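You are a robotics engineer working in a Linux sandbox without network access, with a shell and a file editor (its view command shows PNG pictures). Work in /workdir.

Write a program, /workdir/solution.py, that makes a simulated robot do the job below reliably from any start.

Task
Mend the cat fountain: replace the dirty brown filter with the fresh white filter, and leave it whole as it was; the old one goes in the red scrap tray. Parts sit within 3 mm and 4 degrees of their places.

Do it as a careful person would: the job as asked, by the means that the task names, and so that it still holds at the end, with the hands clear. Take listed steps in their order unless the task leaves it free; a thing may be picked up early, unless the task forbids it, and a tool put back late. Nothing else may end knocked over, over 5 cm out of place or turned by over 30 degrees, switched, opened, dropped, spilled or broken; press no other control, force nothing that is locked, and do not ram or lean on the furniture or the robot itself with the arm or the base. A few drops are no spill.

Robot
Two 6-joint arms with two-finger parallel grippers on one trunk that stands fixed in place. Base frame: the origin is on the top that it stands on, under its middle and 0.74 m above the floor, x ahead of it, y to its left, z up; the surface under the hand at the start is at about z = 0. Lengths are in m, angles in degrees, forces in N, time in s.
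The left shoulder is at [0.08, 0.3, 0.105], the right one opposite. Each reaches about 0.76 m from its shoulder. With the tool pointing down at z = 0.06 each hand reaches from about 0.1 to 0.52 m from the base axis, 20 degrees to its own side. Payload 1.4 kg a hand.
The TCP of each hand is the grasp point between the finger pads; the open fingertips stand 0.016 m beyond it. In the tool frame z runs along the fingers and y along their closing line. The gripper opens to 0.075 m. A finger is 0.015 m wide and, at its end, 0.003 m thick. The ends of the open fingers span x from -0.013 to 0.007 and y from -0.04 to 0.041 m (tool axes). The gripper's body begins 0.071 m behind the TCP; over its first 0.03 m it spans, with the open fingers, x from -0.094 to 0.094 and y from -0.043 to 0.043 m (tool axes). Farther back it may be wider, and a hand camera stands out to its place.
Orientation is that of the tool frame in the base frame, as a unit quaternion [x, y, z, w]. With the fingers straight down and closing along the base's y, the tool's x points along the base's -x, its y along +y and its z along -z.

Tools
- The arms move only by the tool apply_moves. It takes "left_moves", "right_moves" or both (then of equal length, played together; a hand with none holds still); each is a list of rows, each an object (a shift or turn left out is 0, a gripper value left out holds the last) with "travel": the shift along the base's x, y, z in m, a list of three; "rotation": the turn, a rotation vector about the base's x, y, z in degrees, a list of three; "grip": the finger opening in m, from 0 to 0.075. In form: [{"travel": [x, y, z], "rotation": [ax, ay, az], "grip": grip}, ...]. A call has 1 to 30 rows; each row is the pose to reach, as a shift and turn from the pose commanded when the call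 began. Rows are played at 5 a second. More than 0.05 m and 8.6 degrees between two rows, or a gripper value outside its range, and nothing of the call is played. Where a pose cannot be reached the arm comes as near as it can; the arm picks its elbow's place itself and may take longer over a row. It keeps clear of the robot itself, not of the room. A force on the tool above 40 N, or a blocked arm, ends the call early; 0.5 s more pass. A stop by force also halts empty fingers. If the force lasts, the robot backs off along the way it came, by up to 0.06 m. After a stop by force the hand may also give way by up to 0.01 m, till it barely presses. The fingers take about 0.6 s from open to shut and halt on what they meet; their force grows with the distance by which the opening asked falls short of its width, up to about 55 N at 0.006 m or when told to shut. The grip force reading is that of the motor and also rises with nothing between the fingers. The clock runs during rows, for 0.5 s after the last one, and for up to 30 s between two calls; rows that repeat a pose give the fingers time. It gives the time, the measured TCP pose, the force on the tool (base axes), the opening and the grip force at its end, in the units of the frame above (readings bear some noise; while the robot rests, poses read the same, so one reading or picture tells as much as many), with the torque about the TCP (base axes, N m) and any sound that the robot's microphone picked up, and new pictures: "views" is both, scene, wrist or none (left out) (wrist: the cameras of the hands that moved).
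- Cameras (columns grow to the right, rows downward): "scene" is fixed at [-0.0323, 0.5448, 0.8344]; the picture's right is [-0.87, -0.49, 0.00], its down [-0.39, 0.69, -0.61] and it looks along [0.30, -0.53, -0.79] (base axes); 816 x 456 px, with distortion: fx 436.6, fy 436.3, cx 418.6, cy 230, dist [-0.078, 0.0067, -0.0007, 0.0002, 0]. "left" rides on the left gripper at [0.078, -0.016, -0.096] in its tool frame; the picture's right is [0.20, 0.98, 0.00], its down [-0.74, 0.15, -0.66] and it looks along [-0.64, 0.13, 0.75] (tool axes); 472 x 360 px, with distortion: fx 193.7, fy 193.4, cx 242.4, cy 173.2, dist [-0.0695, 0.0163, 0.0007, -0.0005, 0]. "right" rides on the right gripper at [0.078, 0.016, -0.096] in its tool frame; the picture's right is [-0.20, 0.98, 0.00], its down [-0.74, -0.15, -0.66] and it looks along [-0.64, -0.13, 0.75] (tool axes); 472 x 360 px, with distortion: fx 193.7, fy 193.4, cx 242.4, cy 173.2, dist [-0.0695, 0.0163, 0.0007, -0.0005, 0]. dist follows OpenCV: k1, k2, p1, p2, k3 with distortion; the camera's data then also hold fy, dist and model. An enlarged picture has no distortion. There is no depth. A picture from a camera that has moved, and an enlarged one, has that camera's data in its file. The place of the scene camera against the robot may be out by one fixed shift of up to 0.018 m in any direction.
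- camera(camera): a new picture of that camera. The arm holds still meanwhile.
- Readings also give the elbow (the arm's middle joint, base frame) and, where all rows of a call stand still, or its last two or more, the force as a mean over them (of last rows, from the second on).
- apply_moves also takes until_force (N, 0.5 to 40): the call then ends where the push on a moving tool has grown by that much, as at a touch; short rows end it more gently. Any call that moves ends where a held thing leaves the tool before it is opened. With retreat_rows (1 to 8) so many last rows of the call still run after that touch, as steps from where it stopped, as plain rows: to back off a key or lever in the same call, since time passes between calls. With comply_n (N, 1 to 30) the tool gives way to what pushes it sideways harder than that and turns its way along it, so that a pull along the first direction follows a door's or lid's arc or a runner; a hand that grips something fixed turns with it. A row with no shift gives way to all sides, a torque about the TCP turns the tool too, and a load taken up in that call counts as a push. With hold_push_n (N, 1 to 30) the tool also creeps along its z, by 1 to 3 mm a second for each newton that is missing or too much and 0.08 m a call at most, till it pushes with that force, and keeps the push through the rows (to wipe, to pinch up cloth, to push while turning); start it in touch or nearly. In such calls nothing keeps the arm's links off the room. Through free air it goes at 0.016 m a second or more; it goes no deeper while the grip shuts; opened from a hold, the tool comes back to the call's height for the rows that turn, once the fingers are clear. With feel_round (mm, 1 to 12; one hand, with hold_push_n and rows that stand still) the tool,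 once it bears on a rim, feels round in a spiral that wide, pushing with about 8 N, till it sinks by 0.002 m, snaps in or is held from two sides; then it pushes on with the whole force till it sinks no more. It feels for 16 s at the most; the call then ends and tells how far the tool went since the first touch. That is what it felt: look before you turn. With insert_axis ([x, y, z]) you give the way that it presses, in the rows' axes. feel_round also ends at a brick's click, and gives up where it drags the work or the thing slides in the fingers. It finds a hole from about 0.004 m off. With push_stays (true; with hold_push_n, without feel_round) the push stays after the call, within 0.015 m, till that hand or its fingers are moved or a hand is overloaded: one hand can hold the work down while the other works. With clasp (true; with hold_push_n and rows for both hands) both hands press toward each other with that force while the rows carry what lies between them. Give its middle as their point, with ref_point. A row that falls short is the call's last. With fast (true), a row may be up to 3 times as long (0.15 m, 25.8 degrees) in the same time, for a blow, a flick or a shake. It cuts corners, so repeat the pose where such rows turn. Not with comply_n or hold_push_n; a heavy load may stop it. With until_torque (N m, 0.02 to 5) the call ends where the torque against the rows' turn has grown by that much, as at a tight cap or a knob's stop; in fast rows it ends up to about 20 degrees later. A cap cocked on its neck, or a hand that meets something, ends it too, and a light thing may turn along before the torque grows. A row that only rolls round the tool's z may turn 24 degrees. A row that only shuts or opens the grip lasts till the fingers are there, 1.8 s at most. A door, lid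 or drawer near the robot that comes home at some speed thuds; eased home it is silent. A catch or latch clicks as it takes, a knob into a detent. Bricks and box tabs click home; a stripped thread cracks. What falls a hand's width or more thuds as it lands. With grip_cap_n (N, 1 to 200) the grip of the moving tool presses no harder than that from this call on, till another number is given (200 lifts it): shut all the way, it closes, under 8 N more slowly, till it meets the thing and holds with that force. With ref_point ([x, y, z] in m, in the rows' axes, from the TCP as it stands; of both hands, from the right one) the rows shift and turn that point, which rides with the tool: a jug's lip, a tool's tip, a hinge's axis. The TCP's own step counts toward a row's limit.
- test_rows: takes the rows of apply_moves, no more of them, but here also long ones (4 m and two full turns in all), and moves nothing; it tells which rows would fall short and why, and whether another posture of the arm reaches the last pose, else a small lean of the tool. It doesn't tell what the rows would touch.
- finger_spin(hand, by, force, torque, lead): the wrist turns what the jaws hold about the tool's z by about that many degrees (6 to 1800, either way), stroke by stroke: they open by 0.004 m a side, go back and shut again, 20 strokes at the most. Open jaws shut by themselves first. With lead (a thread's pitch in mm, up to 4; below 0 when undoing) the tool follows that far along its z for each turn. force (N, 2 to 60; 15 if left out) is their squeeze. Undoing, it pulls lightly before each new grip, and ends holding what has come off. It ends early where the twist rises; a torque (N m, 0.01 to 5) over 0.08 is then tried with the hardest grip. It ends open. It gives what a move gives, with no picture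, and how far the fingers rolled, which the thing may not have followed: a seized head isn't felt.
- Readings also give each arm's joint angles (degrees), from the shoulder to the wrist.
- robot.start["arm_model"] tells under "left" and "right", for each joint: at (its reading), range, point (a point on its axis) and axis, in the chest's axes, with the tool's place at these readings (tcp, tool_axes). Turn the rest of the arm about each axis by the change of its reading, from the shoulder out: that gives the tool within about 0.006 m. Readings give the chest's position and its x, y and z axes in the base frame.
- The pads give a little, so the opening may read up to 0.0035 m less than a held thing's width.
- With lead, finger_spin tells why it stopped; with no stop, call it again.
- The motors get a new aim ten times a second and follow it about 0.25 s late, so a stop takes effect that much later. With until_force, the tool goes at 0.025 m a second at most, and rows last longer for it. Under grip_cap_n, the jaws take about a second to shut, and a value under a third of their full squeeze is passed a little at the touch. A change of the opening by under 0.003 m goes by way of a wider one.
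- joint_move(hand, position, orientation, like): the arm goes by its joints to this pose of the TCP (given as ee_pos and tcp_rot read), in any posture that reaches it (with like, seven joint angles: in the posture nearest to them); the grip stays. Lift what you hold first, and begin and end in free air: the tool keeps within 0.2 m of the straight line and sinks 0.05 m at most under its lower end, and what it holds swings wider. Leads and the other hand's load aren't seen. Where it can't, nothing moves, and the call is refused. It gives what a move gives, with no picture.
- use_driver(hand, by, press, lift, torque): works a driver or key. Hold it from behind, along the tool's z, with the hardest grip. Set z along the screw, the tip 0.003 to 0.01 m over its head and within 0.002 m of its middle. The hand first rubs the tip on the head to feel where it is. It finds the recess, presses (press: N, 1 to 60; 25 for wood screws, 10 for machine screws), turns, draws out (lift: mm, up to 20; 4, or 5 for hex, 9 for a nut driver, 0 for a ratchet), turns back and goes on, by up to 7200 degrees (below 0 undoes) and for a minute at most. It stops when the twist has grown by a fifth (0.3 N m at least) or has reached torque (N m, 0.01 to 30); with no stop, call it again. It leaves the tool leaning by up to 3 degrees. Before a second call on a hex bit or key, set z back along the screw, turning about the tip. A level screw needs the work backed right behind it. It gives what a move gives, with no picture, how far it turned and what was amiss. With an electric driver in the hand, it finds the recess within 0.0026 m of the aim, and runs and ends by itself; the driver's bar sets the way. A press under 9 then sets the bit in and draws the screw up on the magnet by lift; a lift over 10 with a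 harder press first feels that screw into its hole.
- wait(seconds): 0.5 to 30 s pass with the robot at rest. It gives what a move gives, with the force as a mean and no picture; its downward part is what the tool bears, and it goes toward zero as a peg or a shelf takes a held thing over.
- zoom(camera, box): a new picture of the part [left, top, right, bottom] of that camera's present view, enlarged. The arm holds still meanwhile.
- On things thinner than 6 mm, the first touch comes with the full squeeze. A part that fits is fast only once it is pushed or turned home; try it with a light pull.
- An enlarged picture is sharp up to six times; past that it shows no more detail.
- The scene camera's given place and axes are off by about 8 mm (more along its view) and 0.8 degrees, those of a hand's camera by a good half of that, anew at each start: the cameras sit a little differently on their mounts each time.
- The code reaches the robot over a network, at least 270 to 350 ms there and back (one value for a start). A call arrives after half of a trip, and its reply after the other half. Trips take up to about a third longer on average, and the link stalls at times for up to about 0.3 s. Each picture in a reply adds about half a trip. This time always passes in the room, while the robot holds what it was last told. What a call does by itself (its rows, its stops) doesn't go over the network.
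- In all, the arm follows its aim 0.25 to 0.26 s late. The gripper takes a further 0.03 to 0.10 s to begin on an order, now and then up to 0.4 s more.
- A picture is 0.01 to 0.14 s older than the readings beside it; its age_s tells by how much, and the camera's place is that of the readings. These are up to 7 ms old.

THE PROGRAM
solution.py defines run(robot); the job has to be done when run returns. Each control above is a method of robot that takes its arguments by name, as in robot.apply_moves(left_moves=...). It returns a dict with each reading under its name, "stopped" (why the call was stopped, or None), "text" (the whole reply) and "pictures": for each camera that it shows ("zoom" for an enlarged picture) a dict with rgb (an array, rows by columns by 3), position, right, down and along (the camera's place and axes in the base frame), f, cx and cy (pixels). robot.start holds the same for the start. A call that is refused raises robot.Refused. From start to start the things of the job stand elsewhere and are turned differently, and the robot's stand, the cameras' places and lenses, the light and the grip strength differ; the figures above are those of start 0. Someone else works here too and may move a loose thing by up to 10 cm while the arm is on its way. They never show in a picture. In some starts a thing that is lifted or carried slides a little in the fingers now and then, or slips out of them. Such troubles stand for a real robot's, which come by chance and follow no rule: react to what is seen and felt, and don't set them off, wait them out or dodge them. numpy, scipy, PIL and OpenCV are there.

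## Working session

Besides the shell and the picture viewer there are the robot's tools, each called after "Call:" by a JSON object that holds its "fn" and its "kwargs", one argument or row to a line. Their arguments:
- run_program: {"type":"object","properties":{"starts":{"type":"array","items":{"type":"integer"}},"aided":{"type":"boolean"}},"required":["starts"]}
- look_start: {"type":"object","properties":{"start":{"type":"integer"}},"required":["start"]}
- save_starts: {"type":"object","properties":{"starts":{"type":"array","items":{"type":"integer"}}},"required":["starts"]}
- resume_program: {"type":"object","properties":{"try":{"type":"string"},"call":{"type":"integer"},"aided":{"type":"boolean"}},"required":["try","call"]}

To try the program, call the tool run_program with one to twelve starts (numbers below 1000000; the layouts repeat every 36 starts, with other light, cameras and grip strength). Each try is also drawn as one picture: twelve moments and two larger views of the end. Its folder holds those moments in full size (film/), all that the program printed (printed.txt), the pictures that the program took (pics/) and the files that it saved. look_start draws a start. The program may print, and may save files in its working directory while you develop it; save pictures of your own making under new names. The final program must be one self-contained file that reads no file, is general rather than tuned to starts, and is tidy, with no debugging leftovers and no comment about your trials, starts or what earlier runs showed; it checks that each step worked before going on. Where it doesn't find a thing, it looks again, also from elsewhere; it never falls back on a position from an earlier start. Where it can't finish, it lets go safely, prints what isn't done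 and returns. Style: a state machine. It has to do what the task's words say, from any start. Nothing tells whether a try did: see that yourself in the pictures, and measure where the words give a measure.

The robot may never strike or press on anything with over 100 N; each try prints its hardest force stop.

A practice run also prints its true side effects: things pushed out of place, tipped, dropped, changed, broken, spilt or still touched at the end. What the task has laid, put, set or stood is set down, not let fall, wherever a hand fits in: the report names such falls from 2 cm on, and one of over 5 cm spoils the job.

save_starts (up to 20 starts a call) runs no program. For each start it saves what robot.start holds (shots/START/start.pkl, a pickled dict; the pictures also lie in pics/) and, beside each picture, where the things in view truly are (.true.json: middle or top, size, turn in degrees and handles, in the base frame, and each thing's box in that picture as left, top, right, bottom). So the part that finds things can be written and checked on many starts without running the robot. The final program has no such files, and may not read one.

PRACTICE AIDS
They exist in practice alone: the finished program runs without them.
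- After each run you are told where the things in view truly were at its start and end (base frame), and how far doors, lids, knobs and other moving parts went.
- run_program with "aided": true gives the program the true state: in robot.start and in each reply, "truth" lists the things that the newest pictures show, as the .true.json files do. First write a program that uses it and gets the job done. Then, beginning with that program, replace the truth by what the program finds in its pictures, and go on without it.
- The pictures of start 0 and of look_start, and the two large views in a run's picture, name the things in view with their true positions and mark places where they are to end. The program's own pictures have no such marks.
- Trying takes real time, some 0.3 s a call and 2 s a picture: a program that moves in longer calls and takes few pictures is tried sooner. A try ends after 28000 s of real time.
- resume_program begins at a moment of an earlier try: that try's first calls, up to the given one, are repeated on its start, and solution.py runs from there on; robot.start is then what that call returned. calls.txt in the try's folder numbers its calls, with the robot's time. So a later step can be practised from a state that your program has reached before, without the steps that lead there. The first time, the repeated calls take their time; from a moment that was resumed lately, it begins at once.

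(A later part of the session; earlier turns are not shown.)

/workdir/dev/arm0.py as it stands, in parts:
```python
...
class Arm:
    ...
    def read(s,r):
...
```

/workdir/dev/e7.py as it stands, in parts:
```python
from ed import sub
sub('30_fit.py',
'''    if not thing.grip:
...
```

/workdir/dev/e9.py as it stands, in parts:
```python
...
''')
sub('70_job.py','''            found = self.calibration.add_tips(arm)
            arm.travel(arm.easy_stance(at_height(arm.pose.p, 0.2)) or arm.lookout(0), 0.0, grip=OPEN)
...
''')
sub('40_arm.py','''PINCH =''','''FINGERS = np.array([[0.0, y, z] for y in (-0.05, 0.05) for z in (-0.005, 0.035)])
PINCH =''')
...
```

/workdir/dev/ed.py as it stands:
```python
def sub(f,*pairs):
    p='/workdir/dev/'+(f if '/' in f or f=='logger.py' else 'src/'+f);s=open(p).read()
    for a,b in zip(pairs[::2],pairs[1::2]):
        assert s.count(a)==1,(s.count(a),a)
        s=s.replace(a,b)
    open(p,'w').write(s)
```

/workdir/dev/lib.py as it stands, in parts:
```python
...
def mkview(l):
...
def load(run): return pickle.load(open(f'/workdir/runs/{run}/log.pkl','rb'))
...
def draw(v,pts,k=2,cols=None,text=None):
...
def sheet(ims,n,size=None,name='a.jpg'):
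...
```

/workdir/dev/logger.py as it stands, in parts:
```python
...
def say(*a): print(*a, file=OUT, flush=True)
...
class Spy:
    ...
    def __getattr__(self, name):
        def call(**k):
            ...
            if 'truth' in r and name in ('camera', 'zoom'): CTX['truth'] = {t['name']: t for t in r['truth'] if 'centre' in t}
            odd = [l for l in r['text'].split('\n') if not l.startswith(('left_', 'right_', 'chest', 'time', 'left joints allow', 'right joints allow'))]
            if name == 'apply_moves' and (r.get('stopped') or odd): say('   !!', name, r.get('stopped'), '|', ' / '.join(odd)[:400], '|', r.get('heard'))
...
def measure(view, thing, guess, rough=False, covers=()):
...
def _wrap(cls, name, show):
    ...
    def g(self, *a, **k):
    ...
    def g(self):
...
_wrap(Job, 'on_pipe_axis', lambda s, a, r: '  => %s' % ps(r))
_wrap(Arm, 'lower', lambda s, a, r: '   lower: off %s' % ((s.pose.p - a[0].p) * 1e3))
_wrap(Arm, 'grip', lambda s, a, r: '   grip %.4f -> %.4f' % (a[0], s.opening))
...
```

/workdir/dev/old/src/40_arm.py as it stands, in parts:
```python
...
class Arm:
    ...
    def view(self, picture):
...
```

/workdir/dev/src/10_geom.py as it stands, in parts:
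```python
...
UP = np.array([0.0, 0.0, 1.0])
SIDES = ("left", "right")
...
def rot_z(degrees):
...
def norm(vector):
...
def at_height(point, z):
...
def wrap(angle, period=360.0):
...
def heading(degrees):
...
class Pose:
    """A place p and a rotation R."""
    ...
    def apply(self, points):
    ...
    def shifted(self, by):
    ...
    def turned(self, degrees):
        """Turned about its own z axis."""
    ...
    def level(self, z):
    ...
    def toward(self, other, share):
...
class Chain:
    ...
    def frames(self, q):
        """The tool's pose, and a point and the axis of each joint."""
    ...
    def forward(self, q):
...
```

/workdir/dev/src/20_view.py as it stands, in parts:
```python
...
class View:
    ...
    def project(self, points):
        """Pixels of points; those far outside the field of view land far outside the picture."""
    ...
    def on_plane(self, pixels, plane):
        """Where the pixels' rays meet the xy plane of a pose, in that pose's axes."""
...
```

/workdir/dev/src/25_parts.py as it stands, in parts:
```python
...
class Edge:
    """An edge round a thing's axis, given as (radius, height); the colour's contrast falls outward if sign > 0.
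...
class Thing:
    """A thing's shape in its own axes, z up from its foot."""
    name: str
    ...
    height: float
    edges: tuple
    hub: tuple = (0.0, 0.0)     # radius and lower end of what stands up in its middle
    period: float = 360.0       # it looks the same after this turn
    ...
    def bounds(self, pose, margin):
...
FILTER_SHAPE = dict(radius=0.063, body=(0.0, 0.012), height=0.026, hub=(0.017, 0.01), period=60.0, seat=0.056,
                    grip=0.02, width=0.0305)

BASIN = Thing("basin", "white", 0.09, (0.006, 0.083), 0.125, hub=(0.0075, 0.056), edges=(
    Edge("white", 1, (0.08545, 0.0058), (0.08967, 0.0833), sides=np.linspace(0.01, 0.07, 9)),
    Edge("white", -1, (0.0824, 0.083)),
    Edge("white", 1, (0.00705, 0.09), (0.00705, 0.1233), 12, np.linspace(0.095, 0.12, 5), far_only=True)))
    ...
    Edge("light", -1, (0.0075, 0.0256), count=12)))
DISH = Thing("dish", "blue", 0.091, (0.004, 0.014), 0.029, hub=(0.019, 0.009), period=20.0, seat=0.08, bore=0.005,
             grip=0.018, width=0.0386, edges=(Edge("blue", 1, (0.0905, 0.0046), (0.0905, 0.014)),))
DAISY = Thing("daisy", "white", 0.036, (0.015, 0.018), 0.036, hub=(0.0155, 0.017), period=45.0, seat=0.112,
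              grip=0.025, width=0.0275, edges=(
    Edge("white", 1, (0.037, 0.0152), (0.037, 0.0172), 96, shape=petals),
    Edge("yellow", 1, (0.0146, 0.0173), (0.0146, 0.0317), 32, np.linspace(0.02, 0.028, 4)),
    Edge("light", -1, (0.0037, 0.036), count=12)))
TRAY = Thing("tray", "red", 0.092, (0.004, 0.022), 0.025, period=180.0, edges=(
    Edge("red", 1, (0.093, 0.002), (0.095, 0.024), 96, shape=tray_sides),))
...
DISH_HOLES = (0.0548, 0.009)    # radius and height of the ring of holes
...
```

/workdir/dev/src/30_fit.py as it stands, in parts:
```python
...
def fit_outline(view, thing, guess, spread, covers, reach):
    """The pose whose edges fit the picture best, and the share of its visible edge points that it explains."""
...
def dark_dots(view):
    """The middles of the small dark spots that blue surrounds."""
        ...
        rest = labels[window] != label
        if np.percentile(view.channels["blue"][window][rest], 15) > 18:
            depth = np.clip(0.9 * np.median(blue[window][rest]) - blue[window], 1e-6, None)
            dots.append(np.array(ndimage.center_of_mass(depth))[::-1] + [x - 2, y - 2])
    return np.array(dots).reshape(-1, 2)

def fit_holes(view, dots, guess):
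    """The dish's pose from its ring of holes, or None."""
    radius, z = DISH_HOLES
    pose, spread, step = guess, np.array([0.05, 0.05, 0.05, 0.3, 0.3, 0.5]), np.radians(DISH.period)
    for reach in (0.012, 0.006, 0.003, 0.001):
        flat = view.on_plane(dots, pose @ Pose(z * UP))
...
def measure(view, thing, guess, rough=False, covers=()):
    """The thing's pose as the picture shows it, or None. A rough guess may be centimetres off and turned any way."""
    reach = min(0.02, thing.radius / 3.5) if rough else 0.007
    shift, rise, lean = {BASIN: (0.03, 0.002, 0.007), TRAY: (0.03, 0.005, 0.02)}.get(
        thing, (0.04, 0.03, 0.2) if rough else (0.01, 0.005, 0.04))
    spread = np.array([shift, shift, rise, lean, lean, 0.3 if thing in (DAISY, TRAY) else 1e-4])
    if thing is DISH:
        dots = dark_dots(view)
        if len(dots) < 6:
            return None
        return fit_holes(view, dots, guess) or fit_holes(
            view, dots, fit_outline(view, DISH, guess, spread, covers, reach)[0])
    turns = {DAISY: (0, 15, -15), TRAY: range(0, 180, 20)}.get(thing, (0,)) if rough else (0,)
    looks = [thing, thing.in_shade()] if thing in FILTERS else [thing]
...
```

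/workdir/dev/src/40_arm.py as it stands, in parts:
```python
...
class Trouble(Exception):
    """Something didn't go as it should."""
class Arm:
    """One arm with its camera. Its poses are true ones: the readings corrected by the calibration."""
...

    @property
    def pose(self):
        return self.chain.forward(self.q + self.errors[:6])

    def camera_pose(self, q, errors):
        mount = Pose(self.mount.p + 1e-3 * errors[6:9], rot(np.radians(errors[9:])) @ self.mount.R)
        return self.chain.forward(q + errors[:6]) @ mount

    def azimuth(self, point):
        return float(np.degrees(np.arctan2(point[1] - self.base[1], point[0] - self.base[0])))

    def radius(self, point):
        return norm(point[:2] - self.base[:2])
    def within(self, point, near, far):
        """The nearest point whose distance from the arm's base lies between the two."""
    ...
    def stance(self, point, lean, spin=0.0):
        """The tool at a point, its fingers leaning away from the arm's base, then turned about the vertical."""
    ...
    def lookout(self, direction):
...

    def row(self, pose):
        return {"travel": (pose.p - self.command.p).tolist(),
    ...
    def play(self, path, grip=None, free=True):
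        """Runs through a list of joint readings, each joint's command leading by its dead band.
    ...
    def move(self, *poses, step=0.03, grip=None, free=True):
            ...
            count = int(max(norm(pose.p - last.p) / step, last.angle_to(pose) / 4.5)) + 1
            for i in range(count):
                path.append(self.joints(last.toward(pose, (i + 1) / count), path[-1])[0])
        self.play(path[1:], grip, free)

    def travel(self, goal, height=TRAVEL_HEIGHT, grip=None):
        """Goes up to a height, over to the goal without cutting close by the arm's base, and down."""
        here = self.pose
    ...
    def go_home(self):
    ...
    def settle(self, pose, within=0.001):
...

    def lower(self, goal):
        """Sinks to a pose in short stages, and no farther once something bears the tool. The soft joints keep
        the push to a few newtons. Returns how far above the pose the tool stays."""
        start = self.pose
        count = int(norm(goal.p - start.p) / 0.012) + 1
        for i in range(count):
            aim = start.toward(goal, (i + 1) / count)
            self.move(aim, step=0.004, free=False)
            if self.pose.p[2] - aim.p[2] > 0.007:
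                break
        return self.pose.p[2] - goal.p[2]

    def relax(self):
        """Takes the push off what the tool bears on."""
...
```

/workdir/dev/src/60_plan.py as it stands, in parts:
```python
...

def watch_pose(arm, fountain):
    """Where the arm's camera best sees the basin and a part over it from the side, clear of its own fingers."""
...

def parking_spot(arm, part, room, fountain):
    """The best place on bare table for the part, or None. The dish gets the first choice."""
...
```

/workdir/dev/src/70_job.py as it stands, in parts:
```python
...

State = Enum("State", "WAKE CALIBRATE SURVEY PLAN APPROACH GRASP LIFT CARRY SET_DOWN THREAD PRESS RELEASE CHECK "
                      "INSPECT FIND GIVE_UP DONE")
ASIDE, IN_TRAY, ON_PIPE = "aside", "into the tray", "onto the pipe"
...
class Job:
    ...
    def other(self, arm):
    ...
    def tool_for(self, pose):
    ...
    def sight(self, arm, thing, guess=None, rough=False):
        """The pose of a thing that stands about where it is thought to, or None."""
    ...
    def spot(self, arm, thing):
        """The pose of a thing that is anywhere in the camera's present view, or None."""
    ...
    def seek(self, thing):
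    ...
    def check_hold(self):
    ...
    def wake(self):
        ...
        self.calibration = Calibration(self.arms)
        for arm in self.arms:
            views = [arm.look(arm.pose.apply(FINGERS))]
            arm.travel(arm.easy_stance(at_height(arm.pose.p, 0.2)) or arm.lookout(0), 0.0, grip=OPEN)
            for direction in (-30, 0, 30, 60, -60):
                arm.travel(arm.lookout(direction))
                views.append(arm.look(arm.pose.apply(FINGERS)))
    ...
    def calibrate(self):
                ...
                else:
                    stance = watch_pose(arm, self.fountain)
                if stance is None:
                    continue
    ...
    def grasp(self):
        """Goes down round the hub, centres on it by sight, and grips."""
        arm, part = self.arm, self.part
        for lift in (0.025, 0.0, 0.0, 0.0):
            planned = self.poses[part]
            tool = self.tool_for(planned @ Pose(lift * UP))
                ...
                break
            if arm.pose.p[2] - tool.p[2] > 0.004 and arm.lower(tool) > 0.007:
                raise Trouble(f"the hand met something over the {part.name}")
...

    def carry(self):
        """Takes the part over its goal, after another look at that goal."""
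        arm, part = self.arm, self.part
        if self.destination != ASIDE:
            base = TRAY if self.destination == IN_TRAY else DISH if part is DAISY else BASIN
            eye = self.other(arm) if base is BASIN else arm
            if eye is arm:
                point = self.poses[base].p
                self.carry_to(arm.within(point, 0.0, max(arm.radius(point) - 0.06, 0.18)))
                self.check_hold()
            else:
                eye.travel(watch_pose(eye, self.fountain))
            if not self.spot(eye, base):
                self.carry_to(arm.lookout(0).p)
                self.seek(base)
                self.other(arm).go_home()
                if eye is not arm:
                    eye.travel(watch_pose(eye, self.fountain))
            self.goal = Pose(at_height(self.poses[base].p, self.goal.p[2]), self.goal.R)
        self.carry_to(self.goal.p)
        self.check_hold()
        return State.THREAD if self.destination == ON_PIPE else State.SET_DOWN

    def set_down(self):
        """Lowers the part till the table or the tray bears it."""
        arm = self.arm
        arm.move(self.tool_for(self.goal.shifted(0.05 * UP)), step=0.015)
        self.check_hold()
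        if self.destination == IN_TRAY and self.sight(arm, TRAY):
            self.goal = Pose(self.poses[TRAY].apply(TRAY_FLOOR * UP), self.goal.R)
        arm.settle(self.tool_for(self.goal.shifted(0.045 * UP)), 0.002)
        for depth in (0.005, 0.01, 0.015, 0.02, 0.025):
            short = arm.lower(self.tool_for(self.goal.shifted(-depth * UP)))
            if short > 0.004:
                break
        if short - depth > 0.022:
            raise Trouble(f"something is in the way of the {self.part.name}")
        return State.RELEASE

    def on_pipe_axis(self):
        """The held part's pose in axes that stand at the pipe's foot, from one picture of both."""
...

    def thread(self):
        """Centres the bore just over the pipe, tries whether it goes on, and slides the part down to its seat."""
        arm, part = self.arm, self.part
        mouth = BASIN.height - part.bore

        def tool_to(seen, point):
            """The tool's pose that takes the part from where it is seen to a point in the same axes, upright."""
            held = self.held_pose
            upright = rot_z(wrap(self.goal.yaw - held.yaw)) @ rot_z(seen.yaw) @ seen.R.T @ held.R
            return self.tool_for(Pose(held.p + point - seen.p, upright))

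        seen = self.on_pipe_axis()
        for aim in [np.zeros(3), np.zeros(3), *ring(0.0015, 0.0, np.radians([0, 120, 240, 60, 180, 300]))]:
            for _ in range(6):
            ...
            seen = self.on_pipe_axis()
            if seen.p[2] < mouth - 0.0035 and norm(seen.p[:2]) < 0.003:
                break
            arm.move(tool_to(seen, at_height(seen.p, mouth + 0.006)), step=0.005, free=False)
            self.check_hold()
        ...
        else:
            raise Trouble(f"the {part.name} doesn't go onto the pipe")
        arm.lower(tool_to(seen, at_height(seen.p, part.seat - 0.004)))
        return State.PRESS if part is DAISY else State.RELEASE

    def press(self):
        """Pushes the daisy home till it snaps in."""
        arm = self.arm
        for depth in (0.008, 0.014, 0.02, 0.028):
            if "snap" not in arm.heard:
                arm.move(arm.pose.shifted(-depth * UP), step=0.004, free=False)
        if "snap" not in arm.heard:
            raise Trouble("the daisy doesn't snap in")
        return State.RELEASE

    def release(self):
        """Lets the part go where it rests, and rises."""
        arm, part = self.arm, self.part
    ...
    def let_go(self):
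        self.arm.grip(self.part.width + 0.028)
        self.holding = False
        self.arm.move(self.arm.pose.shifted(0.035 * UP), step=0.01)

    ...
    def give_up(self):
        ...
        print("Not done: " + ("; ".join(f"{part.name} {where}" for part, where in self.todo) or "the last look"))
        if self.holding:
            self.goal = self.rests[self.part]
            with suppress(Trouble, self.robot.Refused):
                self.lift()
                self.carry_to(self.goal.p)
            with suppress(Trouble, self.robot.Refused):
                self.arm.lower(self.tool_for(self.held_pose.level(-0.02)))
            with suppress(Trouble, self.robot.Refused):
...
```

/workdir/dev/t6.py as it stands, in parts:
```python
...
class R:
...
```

View /workdir/dev/a.jpg

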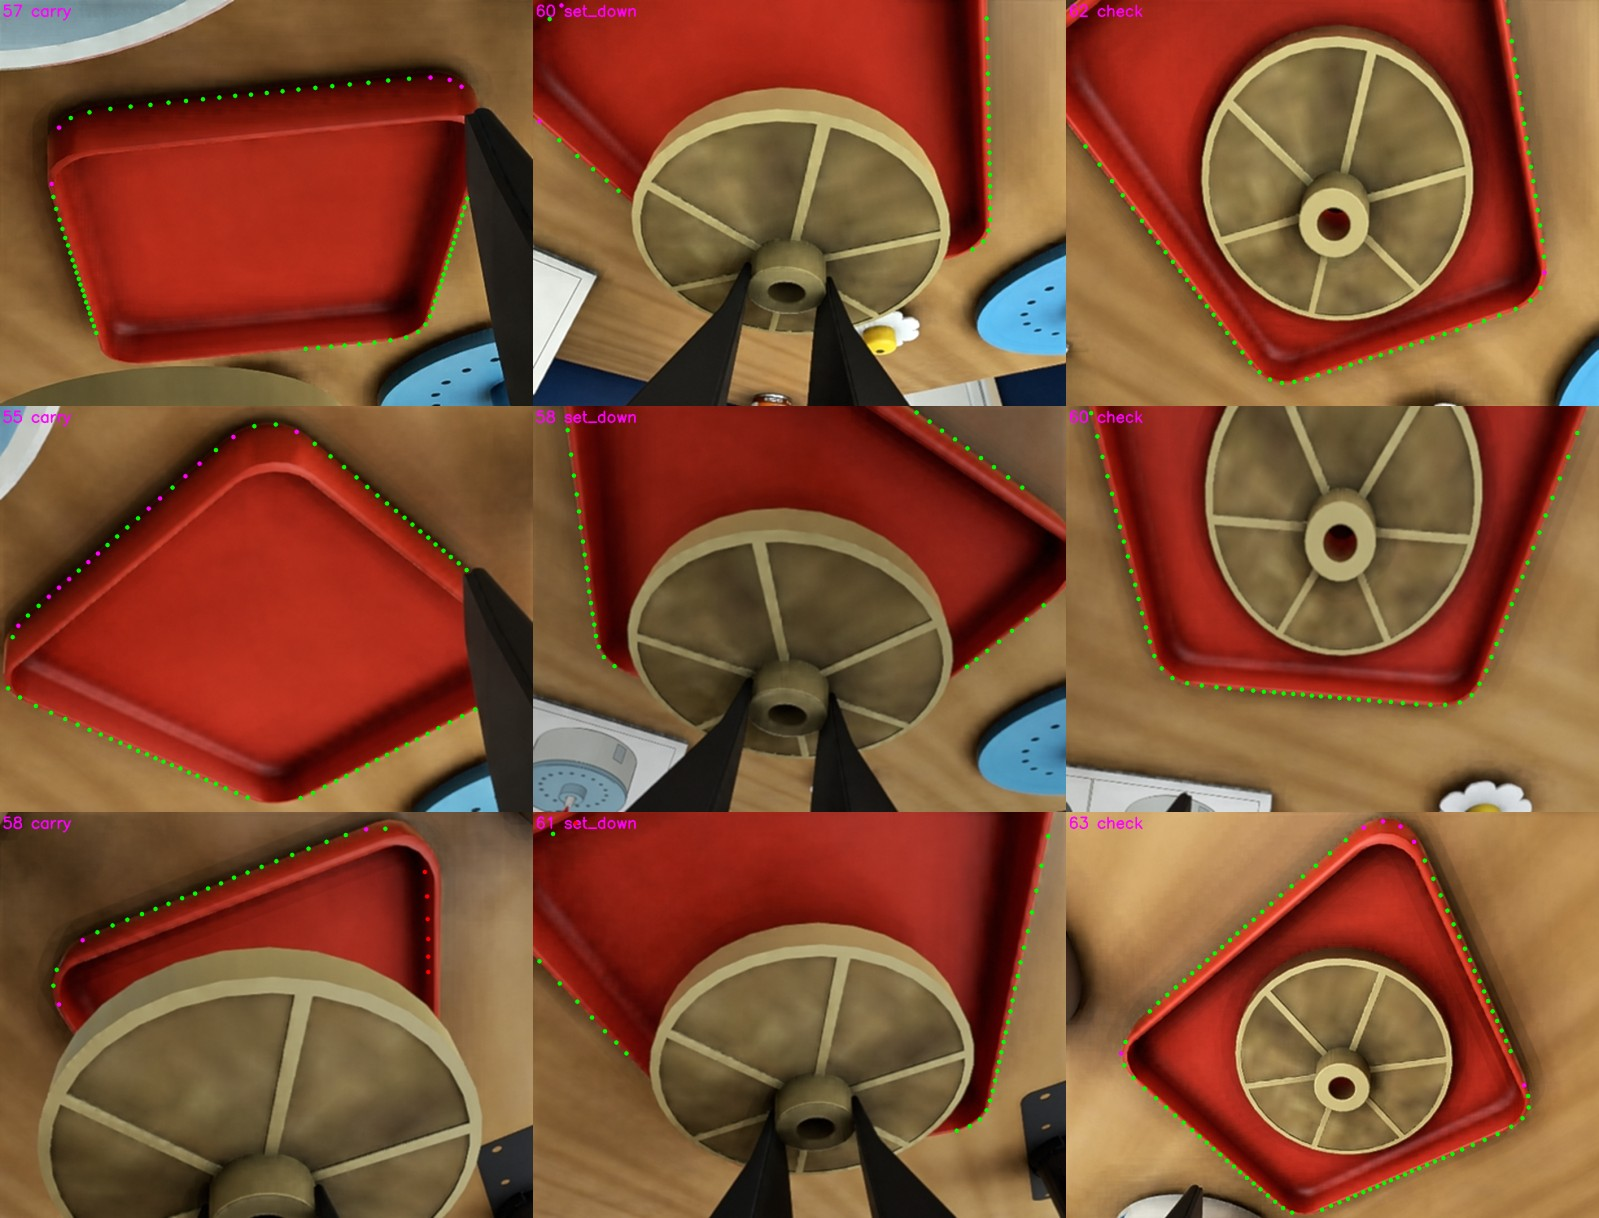

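```bash
cd /workdir/dev; cat > e10.py <<'EOF'
from ed import sub
sub('25_parts.py','grip=0.02, width=0.0305','grip=0.0215, width=0.0305',
'grip=0.025, width=0.0275','grip=0.026, width=0.0275',
'''DISH = Thing("dish", "blue", 0.091, (0.004, 0.014), 0.029, hub=(0.019, 0.009), period=20.0, seat=0.08, bore=0.005,
             grip=0.018, width=0.0386, edges=(Edge("blue", 1, (0.0905, 0.0046), (0.0905, 0.014)),))''',
'''DISH = Thing("dish", "blue", 0.091, (0.004, 0.014), 0.029, hub=(0.019, 0.009), period=20.0, seat=0.08, bore=0.005,
             grip=0.0185, width=0.0386)''',
'''    edges: tuple
''','''    edges: tuple = ()
''')
sub('30_fit.py','''def fit_holes(view, dots, guess):
    """The dish's pose from its ring of holes, or None."""
    radius, z = DISH_HOLES
    pose, spread, step = guess, np.array([0.05, 0.05, 0.05, 0.3, 0.3, 0.5]), np.radians(DISH.period)
''','''def fit_holes(view, guess):
    """The dish's pose from its ring of holes, or None."""
    (radius, z), dots = DISH_HOLES, dark_dots(view)
    if len(dots) < 6:
        return None
    middles = np.array(list(product(*[np.arange(-0.09, 0.091, 0.003)] * 2, [0.0])))
    off_ring = np.linalg.norm(view.on_plane(dots, guess @ Pose(z * UP)) - middles[:, None], axis=-1) - radius
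    pose = guess = guess @ Pose(middles[np.exp(-(off_ring / 0.005) ** 2).sum(1).argmax()])
    spread, step = np.array([0.05, 0.05, 0.05, 0.3, 0.3, 0.5]), np.radians(DISH.period)
''',
'''    if thing is DISH:
        dots = dark_dots(view)
        if len(dots) < 6:
            return None
        return fit_holes(view, dots, guess) or fit_holes(
            view, dots, fit_outline(view, DISH, guess, spread, covers, reach)[0])
''','',
'''    reach = min(0.02, thing.radius / 3.5) if rough else 0.007
''','''    if thing is DISH:
        return fit_holes(view, guess)
    reach = min(0.02, thing.radius / 3.5) if rough else 0.007
''')
sub('40_arm.py','''    def row(self, pose):''','''    def balls(self, q):
        """Middles and radii of balls that enclose the arm from the elbow on."""
        tool, joints, _ = self.chain.frames(q)
        hand = tool.apply([[0, 0.05, -0.08], [0, -0.05, -0.08], self.mount.p, [0, 0, 0]])
        return np.vstack([joints[2:], joints[2:4].mean(0), hand]), np.array([0.07] * 5 + [0.05] * 3 + [0.04])

    def clearance(self, pose, other, postures):
        """The least gap between this arm at a pose and the other arm in any of its postures."""
        middles, radii = self.balls(self.joints(pose)[0])
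        return min((np.linalg.norm(middles[:, None] - others, axis=-1) - radii[:, None] - other_radii).min()
                   for others, other_radii in map(other.balls, postures))

    def row(self, pose):''',
'''            for i in range(count):
                path.append(self.joints(last.toward(pose, (i + 1) / count), path[-1])[0])
        self.play(path[1:], grip, free)
''','''            for i in range(count):
                path.append(self.joints(last.toward(pose, (i + 1) / count), path[-1])[0])
        if norm(self.chain.forward(path[-1] + self.errors[:6]).p - poses[-1].p) > 0.002:
            raise Trouble(f"the {self.side} arm doesn't reach so far")
        self.play(path[1:], grip, free)
''',
'''    def lower(self, goal):
        """Sinks to a pose in short stages, and no farther once something bears the tool. The soft joints keep
        the push to a few newtons. Returns how far above the pose the tool stays."""
        start = self.pose
        count = int(norm(goal.p - start.p) / 0.012) + 1
        for i in range(count):
            aim = start.toward(goal, (i + 1) / count)
            self.move(aim, step=0.004, free=False)
            if self.pose.p[2] - aim.p[2] > 0.007:
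                break
        return self.pose.p[2] - goal.p[2]
''','''    def lower(self, goal, stage=0.012):
        """Sinks to a pose in short stages, and no farther once something bears the tool, which then lags more than
        friction explains. The soft joints keep the push to a few newtons. Returns whether it met something."""
        start = self.pose
        count = int(norm(goal.p - start.p) / stage) + 1
        for i in range(count):
            aim = start.toward(goal, (i + 1) / count)
            self.move(aim, step=0.004, free=False)
            if self.pose.p[2] - aim.p[2] > max(0.007, 0.075 * self.radius(aim.p) ** 2):
                return True
        return False
''')
s=open('src/60_plan.py').read()
a=s.index('def watch_pose');b=s.index('def parking_spot')
s=s[:a]+'''def watch_pose(arm, fountain, other, postures):
    """Where the arm's camera best sees the basin and a part over it from the side, past its own fingers,
    while it stays clear of the other arm in the given postures."""
    sights, outward, options = BASIN.bounds(Pose(fountain), 0.0), np.sign(arm.base[1]), []
    grid = product((0.17, 0.2, 0.23, 0.27), range(-40, 101, 20), range(15, 60, 4), range(-45, 91, 15))
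    for distance, turn, lean, roll in grid:
        point = fountain - distance * heading(arm.azimuth(fountain) - outward * turn) + 0.26 * UP
        pose = arm.stance(arm.within(point, 0.15, 0.42), lean).turned(outward * roll)
        arm.lens.pose = pose @ arm.mount
        pixels = arm.lens.project(sights) / arm.lens.size
        astray = np.abs(pixels - np.clip(pixels, 0.02, [0.98, 0.42])).max()
        options.append((400 * astray + 100 * distance + 0.3 * abs(turn - 5) + abs(lean - 35) + 0.2 * abs(roll), pose))
    for _, pose in sorted(options, key=lambda option: option[0])[:1000]:
        if arm.joints(pose)[1] and arm.clearance(pose, other, postures) > 0.035:
            return pose
    raise Trouble(f"the {arm.side} hand finds no room to watch the basin")


'''+s[b:]
open('src/60_plan.py','w').write(s)
s=open('src/70_job.py').read()
a=s.index('    def carry(self):');b=s.index('    def on_pipe_axis')
s=s[:a]+'''    def carry(self):
        """Takes the part over its goal, or a little short of it if its own hand's camera is to see the goal."""
        arm, point = self.arm, self.goal.p
        self.other(arm).go_home()
        if self.destination != ASIDE and self.eye is arm:
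            point = arm.within(point, 0.0, max(arm.radius(point) - 0.06, 0.18))
        self.carry_to(point)
        self.check_hold()
        return State.SET_DOWN if self.destination == ASIDE else State.AIM

    def aim(self):
        """Looks again at what is to take the part, and brings the part right over it."""
        arm, eye, base, planned = self.arm, self.eye, self.base, self.goal
        if eye is not arm:
            eye.travel(watch_pose(eye, self.fountain, arm, [arm.q, arm.joints(self.tool_for(planned), arm.q)[0]]))
        in_sight = self.spot(eye, base)
        if not in_sight:
            self.other(arm).go_home()
            self.carry_to(arm.lookout(0).p)
            self.seek(base)
        self.goal = Pose(at_height(self.poses[base].p, planned.p[2]), planned.R)
        if not in_sight or norm(self.goal.p - planned.p) > 0.03:
            raise Trouble(f"the {base.name} isn't where it was")
        self.carry_to(self.goal.p)
        self.check_hold()
        return State.THREAD if self.destination == ON_PIPE else State.SET_DOWN

    def set_down(self):
        """Lowers the part till the table or the tray bears it. In the tray it is shifted to the middle."""
        arm = self.arm
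        arm.move(self.tool_for(self.goal.shifted(0.05 * UP)), step=0.015)
        self.check_hold()
        arm.settle(self.tool_for(self.goal.shifted(0.045 * UP)), 0.002)
        arm.lower(self.tool_for(self.goal.shifted(0.012 * UP)))
        for shifts_left in (2, 1, 0):
            if not arm.lower(self.tool_for(self.goal.shifted(-0.04 * UP)), 0.006):
                raise Trouble(f"nothing bears the {self.part.name}")
            arm.relax()
            self.check_hold()
            rest = self.held_pose
            if self.destination == ASIDE or not shifts_left or not self.sight(arm, TRAY):
                break
            self.goal = Pose(at_height(self.poses[TRAY].p, self.goal.p[2]), self.goal.R)
            if norm((rest.p - self.goal.p)[:2]) < 0.002:
                break
            arm.move(self.tool_for(rest.shifted(0.01 * UP)), step=0.005, free=False)
            arm.settle(self.tool_for(self.goal.level(rest.p[2] + 0.008)))
        if rest.p[2] > self.goal.p[2] + 0.022:
            raise Trouble(f"something is in the way of the {self.part.name}")
        return State.RELEASE

'''+s[b:]
open('src/70_job.py','w').write(s)
sub('70_job.py','LIFT CARRY SET_DOWN THREAD PRESS RELEASE CHECK "\n                      "INSPECT','LIFT CARRY AIM SET_DOWN THREAD SEAT PRESS "\n                      "RELEASE CHECK INSPECT',
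'''    @property
    def fountain(self):''','''    @property
    def base(self):
        """The thing by which the part's goal is found."""
        return TRAY if self.destination == IN_TRAY else DISH if self.part is DAISY else BASIN

    @property
    def eye(self):
        """The arm that looks at that thing. A filter or the dish hides the basin from the hand that holds it."""
        return self.other(self.arm) if self.base is BASIN else self.arm

    @property
    def fountain(self):''',
'''                    stance = watch_pose(arm, self.fountain)
''','''                    stance = watch_pose(arm, self.fountain, self.other(arm), [self.other(arm).q])
''',
'''            if arm.pose.p[2] - tool.p[2] > 0.004 and arm.lower(tool) > 0.007:''','''            if arm.pose.p[2] - tool.p[2] > 0.004 and arm.lower(tool):''',
'''        arm, part = self.arm, self.part
        eye, base = (arm, DISH) if part is DAISY else (self.other(arm), BASIN)
''','''        arm, part, eye, base = self.arm, self.part, self.eye, self.base
''',
'''    def thread(self):
        """Centres the bore just over the pipe, tries whether it goes on, and slides the part down to its seat."""
        arm, part = self.arm, self.part
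        mouth = BASIN.height - part.bore

        def tool_to(seen, point):
            """The tool's pose that takes the part from where it is seen to a point in the same axes, upright."""
            held = self.held_pose
            upright = rot_z(wrap(self.goal.yaw - held.yaw)) @ rot_z(seen.yaw) @ seen.R.T @ held.R
            return self.tool_for(Pose(held.p + point - seen.p, upright))

        seen = self.on_pipe_axis()
''','''    def tool_to(self, seen, point):
        """The tool's pose that takes the part from where it is seen to a point in the same axes, upright."""
        held = self.held_pose
        upright = rot_z(wrap(self.goal.yaw - held.yaw)) @ rot_z(seen.yaw) @ seen.R.T @ held.R
        return self.tool_for(Pose(held.p + point - seen.p, upright))

    def thread(self):
        """Centres the bore just over the pipe, and tries whether it goes on."""
        arm, part, tool_to = self.arm, self.part, self.tool_to
        mouth = BASIN.height - part.bore
        seen = self.on_pipe_axis()
''',
'''            if seen.p[2] < mouth - 0.0035 and norm(seen.p[:2]) < 0.003:
                break
''','''            if seen.p[2] < mouth - 0.0035 and norm(seen.p[:2]) < 0.003:
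                return State.SEAT
''',
'''        else:
            raise Trouble(f"the {part.name} doesn't go onto the pipe")
        arm.lower(tool_to(seen, at_height(seen.p, part.seat - 0.004)))
        return State.PRESS if part is DAISY else State.RELEASE
''','''        raise Trouble(f"the {part.name} doesn't go onto the pipe")

    def seat(self):
        """Slides the part down the pipe. The dish has some play on it, so it is centred just over its seat."""
        arm, part = self.arm, self.part
        seen = self.on_pipe_axis()
        if part is DISH:
            arm.lower(self.tool_to(seen, (part.seat + 0.005) * UP))
            for corrections_left in (3, 2, 1, 0):
                seen = self.on_pipe_axis()
                if norm(seen.p[:2]) < 0.0007 or not corrections_left:
                    break
                arm.move(self.tool_to(seen, (part.seat + 0.005) * UP), step=0.005, free=False)
        arm.lower(self.tool_to(seen, at_height(seen.p, part.seat - 0.004)))
        return State.PRESS if part is DAISY else State.RELEASE
''',
'''        self.arm.grip(self.part.width + 0.028)
        self.holding = False
''','''        self.arm.grip(self.part.width + 0.02)
        self.holding = False
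''',
'''        if self.holding:
            self.goal = self.rests[self.part]
''','''        with suppress(Trouble, self.robot.Refused):
            self.other(self.arm).go_home()
        if self.holding:
            self.goal = self.rests[self.part]
''',
'''        for arm in self.arms:
            with suppress(Trouble, self.robot.Refused):
                arm.go_home()
        return State.DONE
''','''        with suppress(Trouble, self.robot.Refused):
            self.arm.go_home()
        return State.DONE
''','level(-0.02)','level(-0.03)')
sub('logger.py',"_wrap(Arm, 'lower', lambda s, a, r: '   lower: off %s' % ((s.pose.p - a[0].p) * 1e3))",
"""_lower = Arm.lower; _move = Arm.move; LAG = []
def move(self, *a, **k):
    _move(self, *a, **k); LAG.append(round(1e3 * (self.pose.p[2] - a[-1].p[2]), 1))
def lower(self, goal, *a):
    LAG.clear(); r = _lower(self, goal, *a); say('   lower r=%.2f: %s off %s lags %s' % (self.radius(goal.p), r, (self.pose.p - goal.p) * 1e3, list(map(float, LAG)))); return r
Arm.move, Arm.lower = move, lower
_watch = watch_pose
def watch_pose(arm, fountain, other, postures):
    r = _watch(arm, fountain, other, postures); say('   watch', arm.side, (r.p - fountain) * 100, 'gap %.3f' % arm.clearance(r, other, postures)); return r""",
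"'chest', 'time',","'chest', 'time', 'head pan',")
EOF
python3 e10.py; ./mk.sh; cat > t12.py <<'EOF'
__name__='x';exec(open('/workdir/dev/t6.py').read());exec(open('/workdir/dev/show.py').read())
for i in (12,13,15):
    l=load('012_start31')[i];p=measure(mkview(l),DISH,Pose(*l['fits'][0]['guess']));print(i,p and (p.p*1e3,p.tilt))
n=bad=0
for run in ('012_start4','012_start8'):
  for l in load(run):
    for f in l['fits']:
        if f['name']=='dish':
            p=measure(mkview(l),DISH,Pose(*f['guess']));n+=1
            if (p is None)!=(f['pose'] is None) or p and norm(p.p-f['pose'][0])>3e-4: print(run,l['tag'],p and p.p*1e3,f['pose'] and f['pose'][0]*1e3)
print(n)
st=pickle.load(open(f'/workdir/shots/0/start.pkl','rb'))
arms=[Arm(R(st),s) for s in SIDES]
for F in ([.2,.09],[.22,-.17],[.236,.068],[.24,-.06],[.28,0],[.21,0],[.34,0],[.37,.21],[.36,.19],[.15,.15]):
    F=np.array([*F,0])
    for h,e in (arms,arms[::-1]):
        if h.radius(F)>0.52: continue
        qs=[h.joints(h.stance(at_height(F,z),15))[0] for z in (.17,.085)]
        t=time.time()
        try: p=watch_pose(e,F,h,qs)
        except Trouble: print(F*100,e.side,'NONE');continue
        c=p@e.mount;e.lens.pose=c;px=e.lens.project(BASIN.bounds(Pose(F),0));d=c.p-F
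        print(F*100,e.side,(p.p-F)*100,'cam h %.2f elev %.0f px %s %s lean %.0f gap %.3f'%(norm(d[:2]),np.degrees(np.arctan2(d[2]-.1,norm(d[:2]))),px.min(0).round(),px.max(0).round(),180-p.tilt,e.clearance(p,h,qs)),'%.1fs'%(time.time()-t))
EOF
python3 t12.py
```

```text
1467 solution.py
12 None
13 None
15 None
012_start4 10 calibrate None [230.2 -17.4  84.1]
012_start4 15 calibrate None [229.6 -18.6  83.9]
012_start4 18 calibrate None [229.6 -20.3  81.1]
012_start4 93 grasp [ 200.6 -599.5    2.8] None
012_start4 93 grasp [ 200.6 -599.5    2.8] None
012_start4 94 find [ 198.9 -603.1    1.9] None
012_start4 94 find [ 198.9 -603.1    1.9] None
91
[20.  9.  0.] right [ -5.7 -16.   26. ] cam h 0.29 elev 34 px [192.   9.] [300. 122.] lean 35 gap 0.041 1.8s
[20.  9.  0.] left [-19.2   5.6  26. ] cam h 0.27 elev 37 px [331.  35.] [496. 168.] lean 35 gap 0.038 2.9s
[ 22. -17.   0.] right [  4.3 -26.7  26. ] cam h 0.31 elev 39 px [354. 125.] [507. 235.] lean 23 gap 0.061 3.8s
[ 22. -17.   0.] left [-5.5 16.1 26. ] cam h 0.29 elev 34 px [185.  10.] [292. 123.] lean 35 gap 0.046 1.9s
[23.6  6.8  0. ] right [ -7.3 -15.3  26. ] cam h 0.29 elev 34 px [193.   9.] [300. 122.] lean 35 gap 0.047 1.7s
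[23.6  6.8  0. ] left [-16.6   8.2  26. ] cam h 0.28 elev 35 px [283.  25.] [407. 143.] lean 35 gap 0.048 1.7s
[24. -6.  0.] right [-14.2  -9.3  26. ] cam h 0.28 elev 35 px [120.  25.] [234. 138.] lean 35 gap 0.036 1.7s
[24. -6.  0.] left [-7.6 15.2 26. ] cam h 0.29 elev 34 px [185.  10.] [292. 123.] lean 35 gap 0.047 1.6s
[28.  0.  0.] right [-10.1 -13.7  26. ] cam h 0.29 elev 34 px [192.   9.] [300. 122.] lean 35 gap 0.044 1.6s
[28.  0.  0.] left [-10.1  13.7  26. ] cam h 0.29 elev 34 px [185.  10.] [293. 123.] lean 35 gap 0.044 1.7s
[21.  0.  0.] right [ -7.6 -15.2  26. ] cam h 0.29 elev 34 px [193.   9.] [300. 122.] lean 35 gap 0.041 1.8s
[21.  0.  0.] left [-7.6 15.2 26. ] cam h 0.29 elev 34 px [185.  10.] [292. 123.] lean 35 gap 0.041 1.5s
[34.  0.  0.] right [-13.6 -14.6  26. ] cam h 0.32 elev 31 px [199.  28.] [298. 128.] lean 35 gap 0.064 1.5s
[34.  0.  0.] left [-13.6  14.6  26. ] cam h 0.32 elev 31 px [187.  28.] [286. 129.] lean 35 gap 0.064 1.6s
[37. 21.  0.] right [-10.4 -17.1  26. ] cam h 0.32 elev 31 px [199.  28.] [298. 128.] lean 35 gap 0.057 1.4s
[36. 19.  0.] right [-10.4 -17.1  26. ] cam h 0.32 elev 31 px [199.  28.] [298. 128.] lean 35 gap 0.058 1.3s
[15. 15.  0.] right [ -3.9 -19.6  26. ] cam h 0.32 elev 31 px [199.  28.] [298. 128.] lean 35 gap 0.064 1.7s
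[15. 15.  0.] left [-21.9   7.4  26. ] cam h 0.25 elev 41 px [408.  -7.] [830. 201.] lean 35 gap 0.036 4.9s
```

```bash
cd /workdir/dev; cat > t13.py <<'EOF'
__name__='x';exec(open('/workdir/dev/show.py').read())
ims=[]
for run,i in (('012_start31',12),('012_start31',13),('012_start31',15),('012_start4',10),('012_start4',15),('012_start4',18)):
    l=load(run)[i];v=mkview(l);g=Pose(*l['fits'][0]['guess']);dots=dark_dots(v)
    flat=v.on_plane(dots,g@Pose(DISH_HOLES[1]*UP))[:,:2]
    im=draw(v,[],1)
    for d in dots: cv2.circle(im,tuple(np.round(d).astype(int).tolist()),5,(0,0,255),1)
    pl=np.zeros((360,360,3),np.uint8);cv2.circle(pl,(180,180),int(54.8*1.5),(90,90,90))
    for f in flat: cv2.circle(pl,tuple(np.round(180+f*1500).astype(int).tolist()),2,(0,255,0),-1)
    ims.append(np.hstack([im,pl]))
sheet(ims,2)
EOF
python3 t13.py
```

```text
Traceback (most recent call last):
  File "/workdir/dev/t13.py", line 10, in <module>
    ims.append(np.hstack([im,pl]))
               ~~~~~~~~~^^^^^^^^^
ValueError: all the input array dimensions except for the concatenation axis must match exactly, but along dimension 0, the array at index 0 has size 357 and the array at index 1 has size 360
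```

```bash
cd /workdir/dev; sed -i 's/np.hstack(\[im,pl\])/np.hstack([cv2.resize(im,(472,360)),pl])/' t13.py; python3 t13.py
```

```text
(no output)
```

View /workdir/dev/a.jpg

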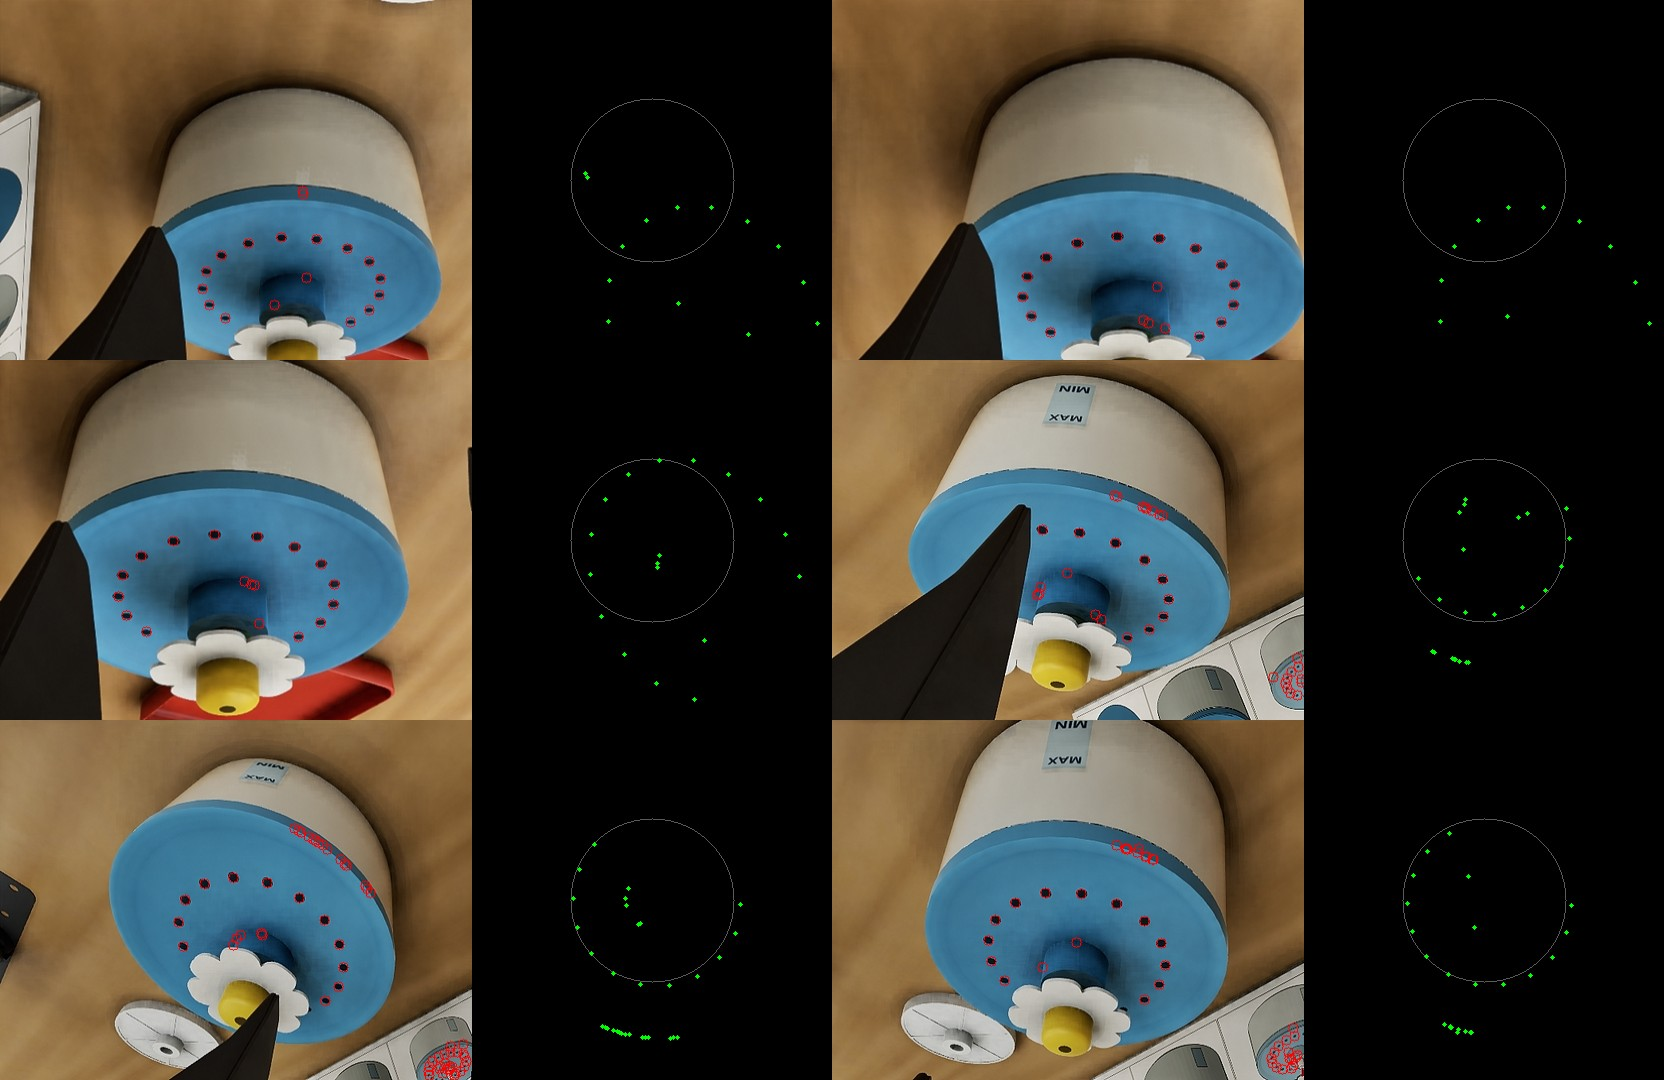

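```bash
cd /workdir/dev; python3 - <<'EOF'
from ed import sub
sub('30_fit.py','''        if np.percentile(view.channels["blue"][window][rest], 15) > 18:
            depth = np.clip(0.9 * np.median(blue[window][rest]) - blue[window], 1e-6, None)
''','''        ground = np.median(blue[window][rest])
        if np.percentile(view.channels["blue"][window][rest], 15) > 18 and blue[window][~rest].min() < 0.6 * ground:
            depth = np.clip(0.9 * ground - blue[window], 1e-6, None)
''',
'''    middles = np.array(list(product(*[np.arange(-0.09, 0.091, 0.003)] * 2, [0.0])))
    off_ring = np.linalg.norm(view.on_plane(dots, guess @ Pose(z * UP)) - middles[:, None], axis=-1) - radius
    pose = guess = guess @ Pose(middles[np.exp(-(off_ring / 0.005) ** 2).sum(1).argmax()])
''','''    middles, rings = np.array(list(product(*[np.arange(-0.09, 0.091, 0.003)] * 2, [0.0]))), []
    for rise in np.arange(-0.06, 0.061, 0.012):
        flat = view.on_plane(dots, guess @ Pose((z + rise) * UP))
        votes = np.exp(-((np.linalg.norm(flat - middles[:, None], axis=-1) - radius) / 0.004) ** 2).sum(1)
        rings.append((votes.max() - 15 * abs(rise), middles[votes.argmax()] + rise * UP))
    pose = guess = guess @ Pose(max(rings, key=lambda each: each[0])[1])
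''')
EOF
cat > t12.py <<'EOF'
__name__='x';exec(open('/workdir/dev/show.py').read())
n=0;t=time.time()
for run in sorted(os.listdir('../runs')):
  if run[:3] not in sys.argv[1:]: continue
  for l in load(run):
    for f in l['fits']:
        if f['name']=='dish':
            p=measure(mkview(l),DISH,Pose(*f['guess']));n+=1
            if (p is None)!=(f['pose'] is None) or p and norm(p.p-f['pose'][0])>3e-4 or p is None: print(run,l['tag'],p and p.p*1e3,f['pose'] and f['pose'][0]*1e3)
print(n,time.time()-t)
EOF
python3 t12.py 012 | awk '!/start31/ || n++<8'
```

```text
012_start12 8 calibrate [208.2  75.2  96.9] None
012_start12 9 calibrate [208.2  75.1  97. ] None
012_start12 9 calibrate [208.2  75.1  97. ] None
012_start26 12 calibrate [264.6  22.5  74.6] None
012_start26 13 calibrate [264.6  22.2  74.8] None
012_start31 12 calibrate [366.7 244.  116.2] None
012_start31 13 calibrate [366.7 244.  116.2] None
012_start31 13 calibrate [366.7 244.  116.2] None
012_start31 15 calibrate [366.7 244.1 116.1] None
012_start31 27 calibrate [366.7 243.8 115.8] None
012_start31 28 calibrate [366.5 243.8 116. ] None
012_start31 28 calibrate [366.5 243.8 116. ] None
012_start31 30 calibrate [366.5 243.7 115.9] None
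012_start4 8 calibrate None None
012_start4 93 grasp [ 200.6 -599.5    2.8] None
012_start4 93 grasp [ 200.6 -599.5    2.8] None
012_start4 94 find [ 198.9 -603.1    1.9] None
012_start4 94 find [ 198.9 -603.1    1.9] None
012_start4 121 carry None [225.9 -20.9  79.8]
012_start4 123 thread None [225.6 -20.6  80.2]
012_start4 124 thread None [225.5 -20.6  80.9]
012_start4 128 thread None [226.7 -21.8  80.6]
012_start6 7 calibrate None None
012_start6 9 calibrate None None
012_start6 16 calibrate [240.1 -62.2  85.1] [240.1 -62.   85.3]
012_start6 99 carry None None
012_start6 99 carry None None
012_start6 101 carry None None
012_start8 8 calibrate None None
012_start8 9 calibrate None None
012_start8 11 calibrate None None
012_start8 12 calibrate None [ 215.6 -166.6   84.1]
337 57.84835910797119
```

```bash
cd /workdir/dev; python3 - <<'EOF'
s=open('src/30_fit.py').read()
a=s.index('def fit_holes');b=s.index('    for reach in (0.012, 0.006')
s=s[:a]+'''def likely_rings(view, dots, guess):
    """Poses of the dish to start a fit from: the guess, then those near it whose ring passes by the most dots."""
    yield guess
    radius, z = DISH_HOLES
    middles, rings = np.array(list(product(*[np.arange(-0.09, 0.091, 0.003)] * 2, [0.0]))), []
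    for rise in np.arange(-0.06, 0.061, 0.012):
        flat = view.on_plane(dots, guess @ Pose((z + rise) * UP))
        votes = np.exp(-((np.linalg.norm(flat - middles[:, None], axis=-1) - radius) / 0.004) ** 2).sum(1)
        rings.append((votes.max() - 15 * abs(rise), guess @ Pose(middles[votes.argmax()] + rise * UP)))
    yield from (pose for _, pose in sorted(rings, key=lambda each: -each[0])[:5])


def fit_holes(view, dots, guess):
    """The dish's pose from its ring of holes, or None."""
    radius, z = DISH_HOLES
    pose, spread, step = guess, np.array([0.05, 0.05, 0.05, 0.3, 0.3, 0.5]), np.radians(DISH.period)
'''+s[b:]
s=s.replace('''        return fit_holes(view, guess)
''','''        dots = dark_dots(view)
        starts = likely_rings(view, dots, guess) if len(dots) >= 6 else ()
        return next(filter(None, (fit_holes(view, dots, start) for start in starts)), None)
''')
open('src/30_fit.py','w').write(s)
EOF
python3 t12.py 012 | grep -v start31; sed -i "s/for run,i in (.*/for run,i in [(a.split(':')[0],int(i)) for a in sys.argv[1:] for i in a.split(':')[1].split(',')]:/" t13.py; python3 t13.py 012_start6:7,99,101 012_start8:8,11 012_start4:8,123,121
```

```text
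012_start12 8 calibrate [208.2  75.2  96.9] None
012_start12 9 calibrate [208.2  75.1  97. ] None
012_start12 9 calibrate [208.2  75.1  97. ] None
012_start26 12 calibrate [264.6  22.5  74.6] None
012_start26 13 calibrate [264.6  22.2  74.8] None
012_start4 8 calibrate None None
012_start4 93 grasp [ 200.6 -599.5    2.8] None
012_start4 93 grasp [ 200.6 -599.5    2.8] None
012_start4 94 find [ 198.9 -603.1    1.9] None
012_start4 94 find [ 198.9 -603.1    1.9] None
012_start6 7 calibrate None None
012_start6 9 calibrate None None
012_start6 99 carry None None
012_start6 99 carry None None
012_start6 101 carry None None
012_start8 8 calibrate None None
012_start8 9 calibrate None None
012_start8 11 calibrate None None
337 46.25353407859802
```

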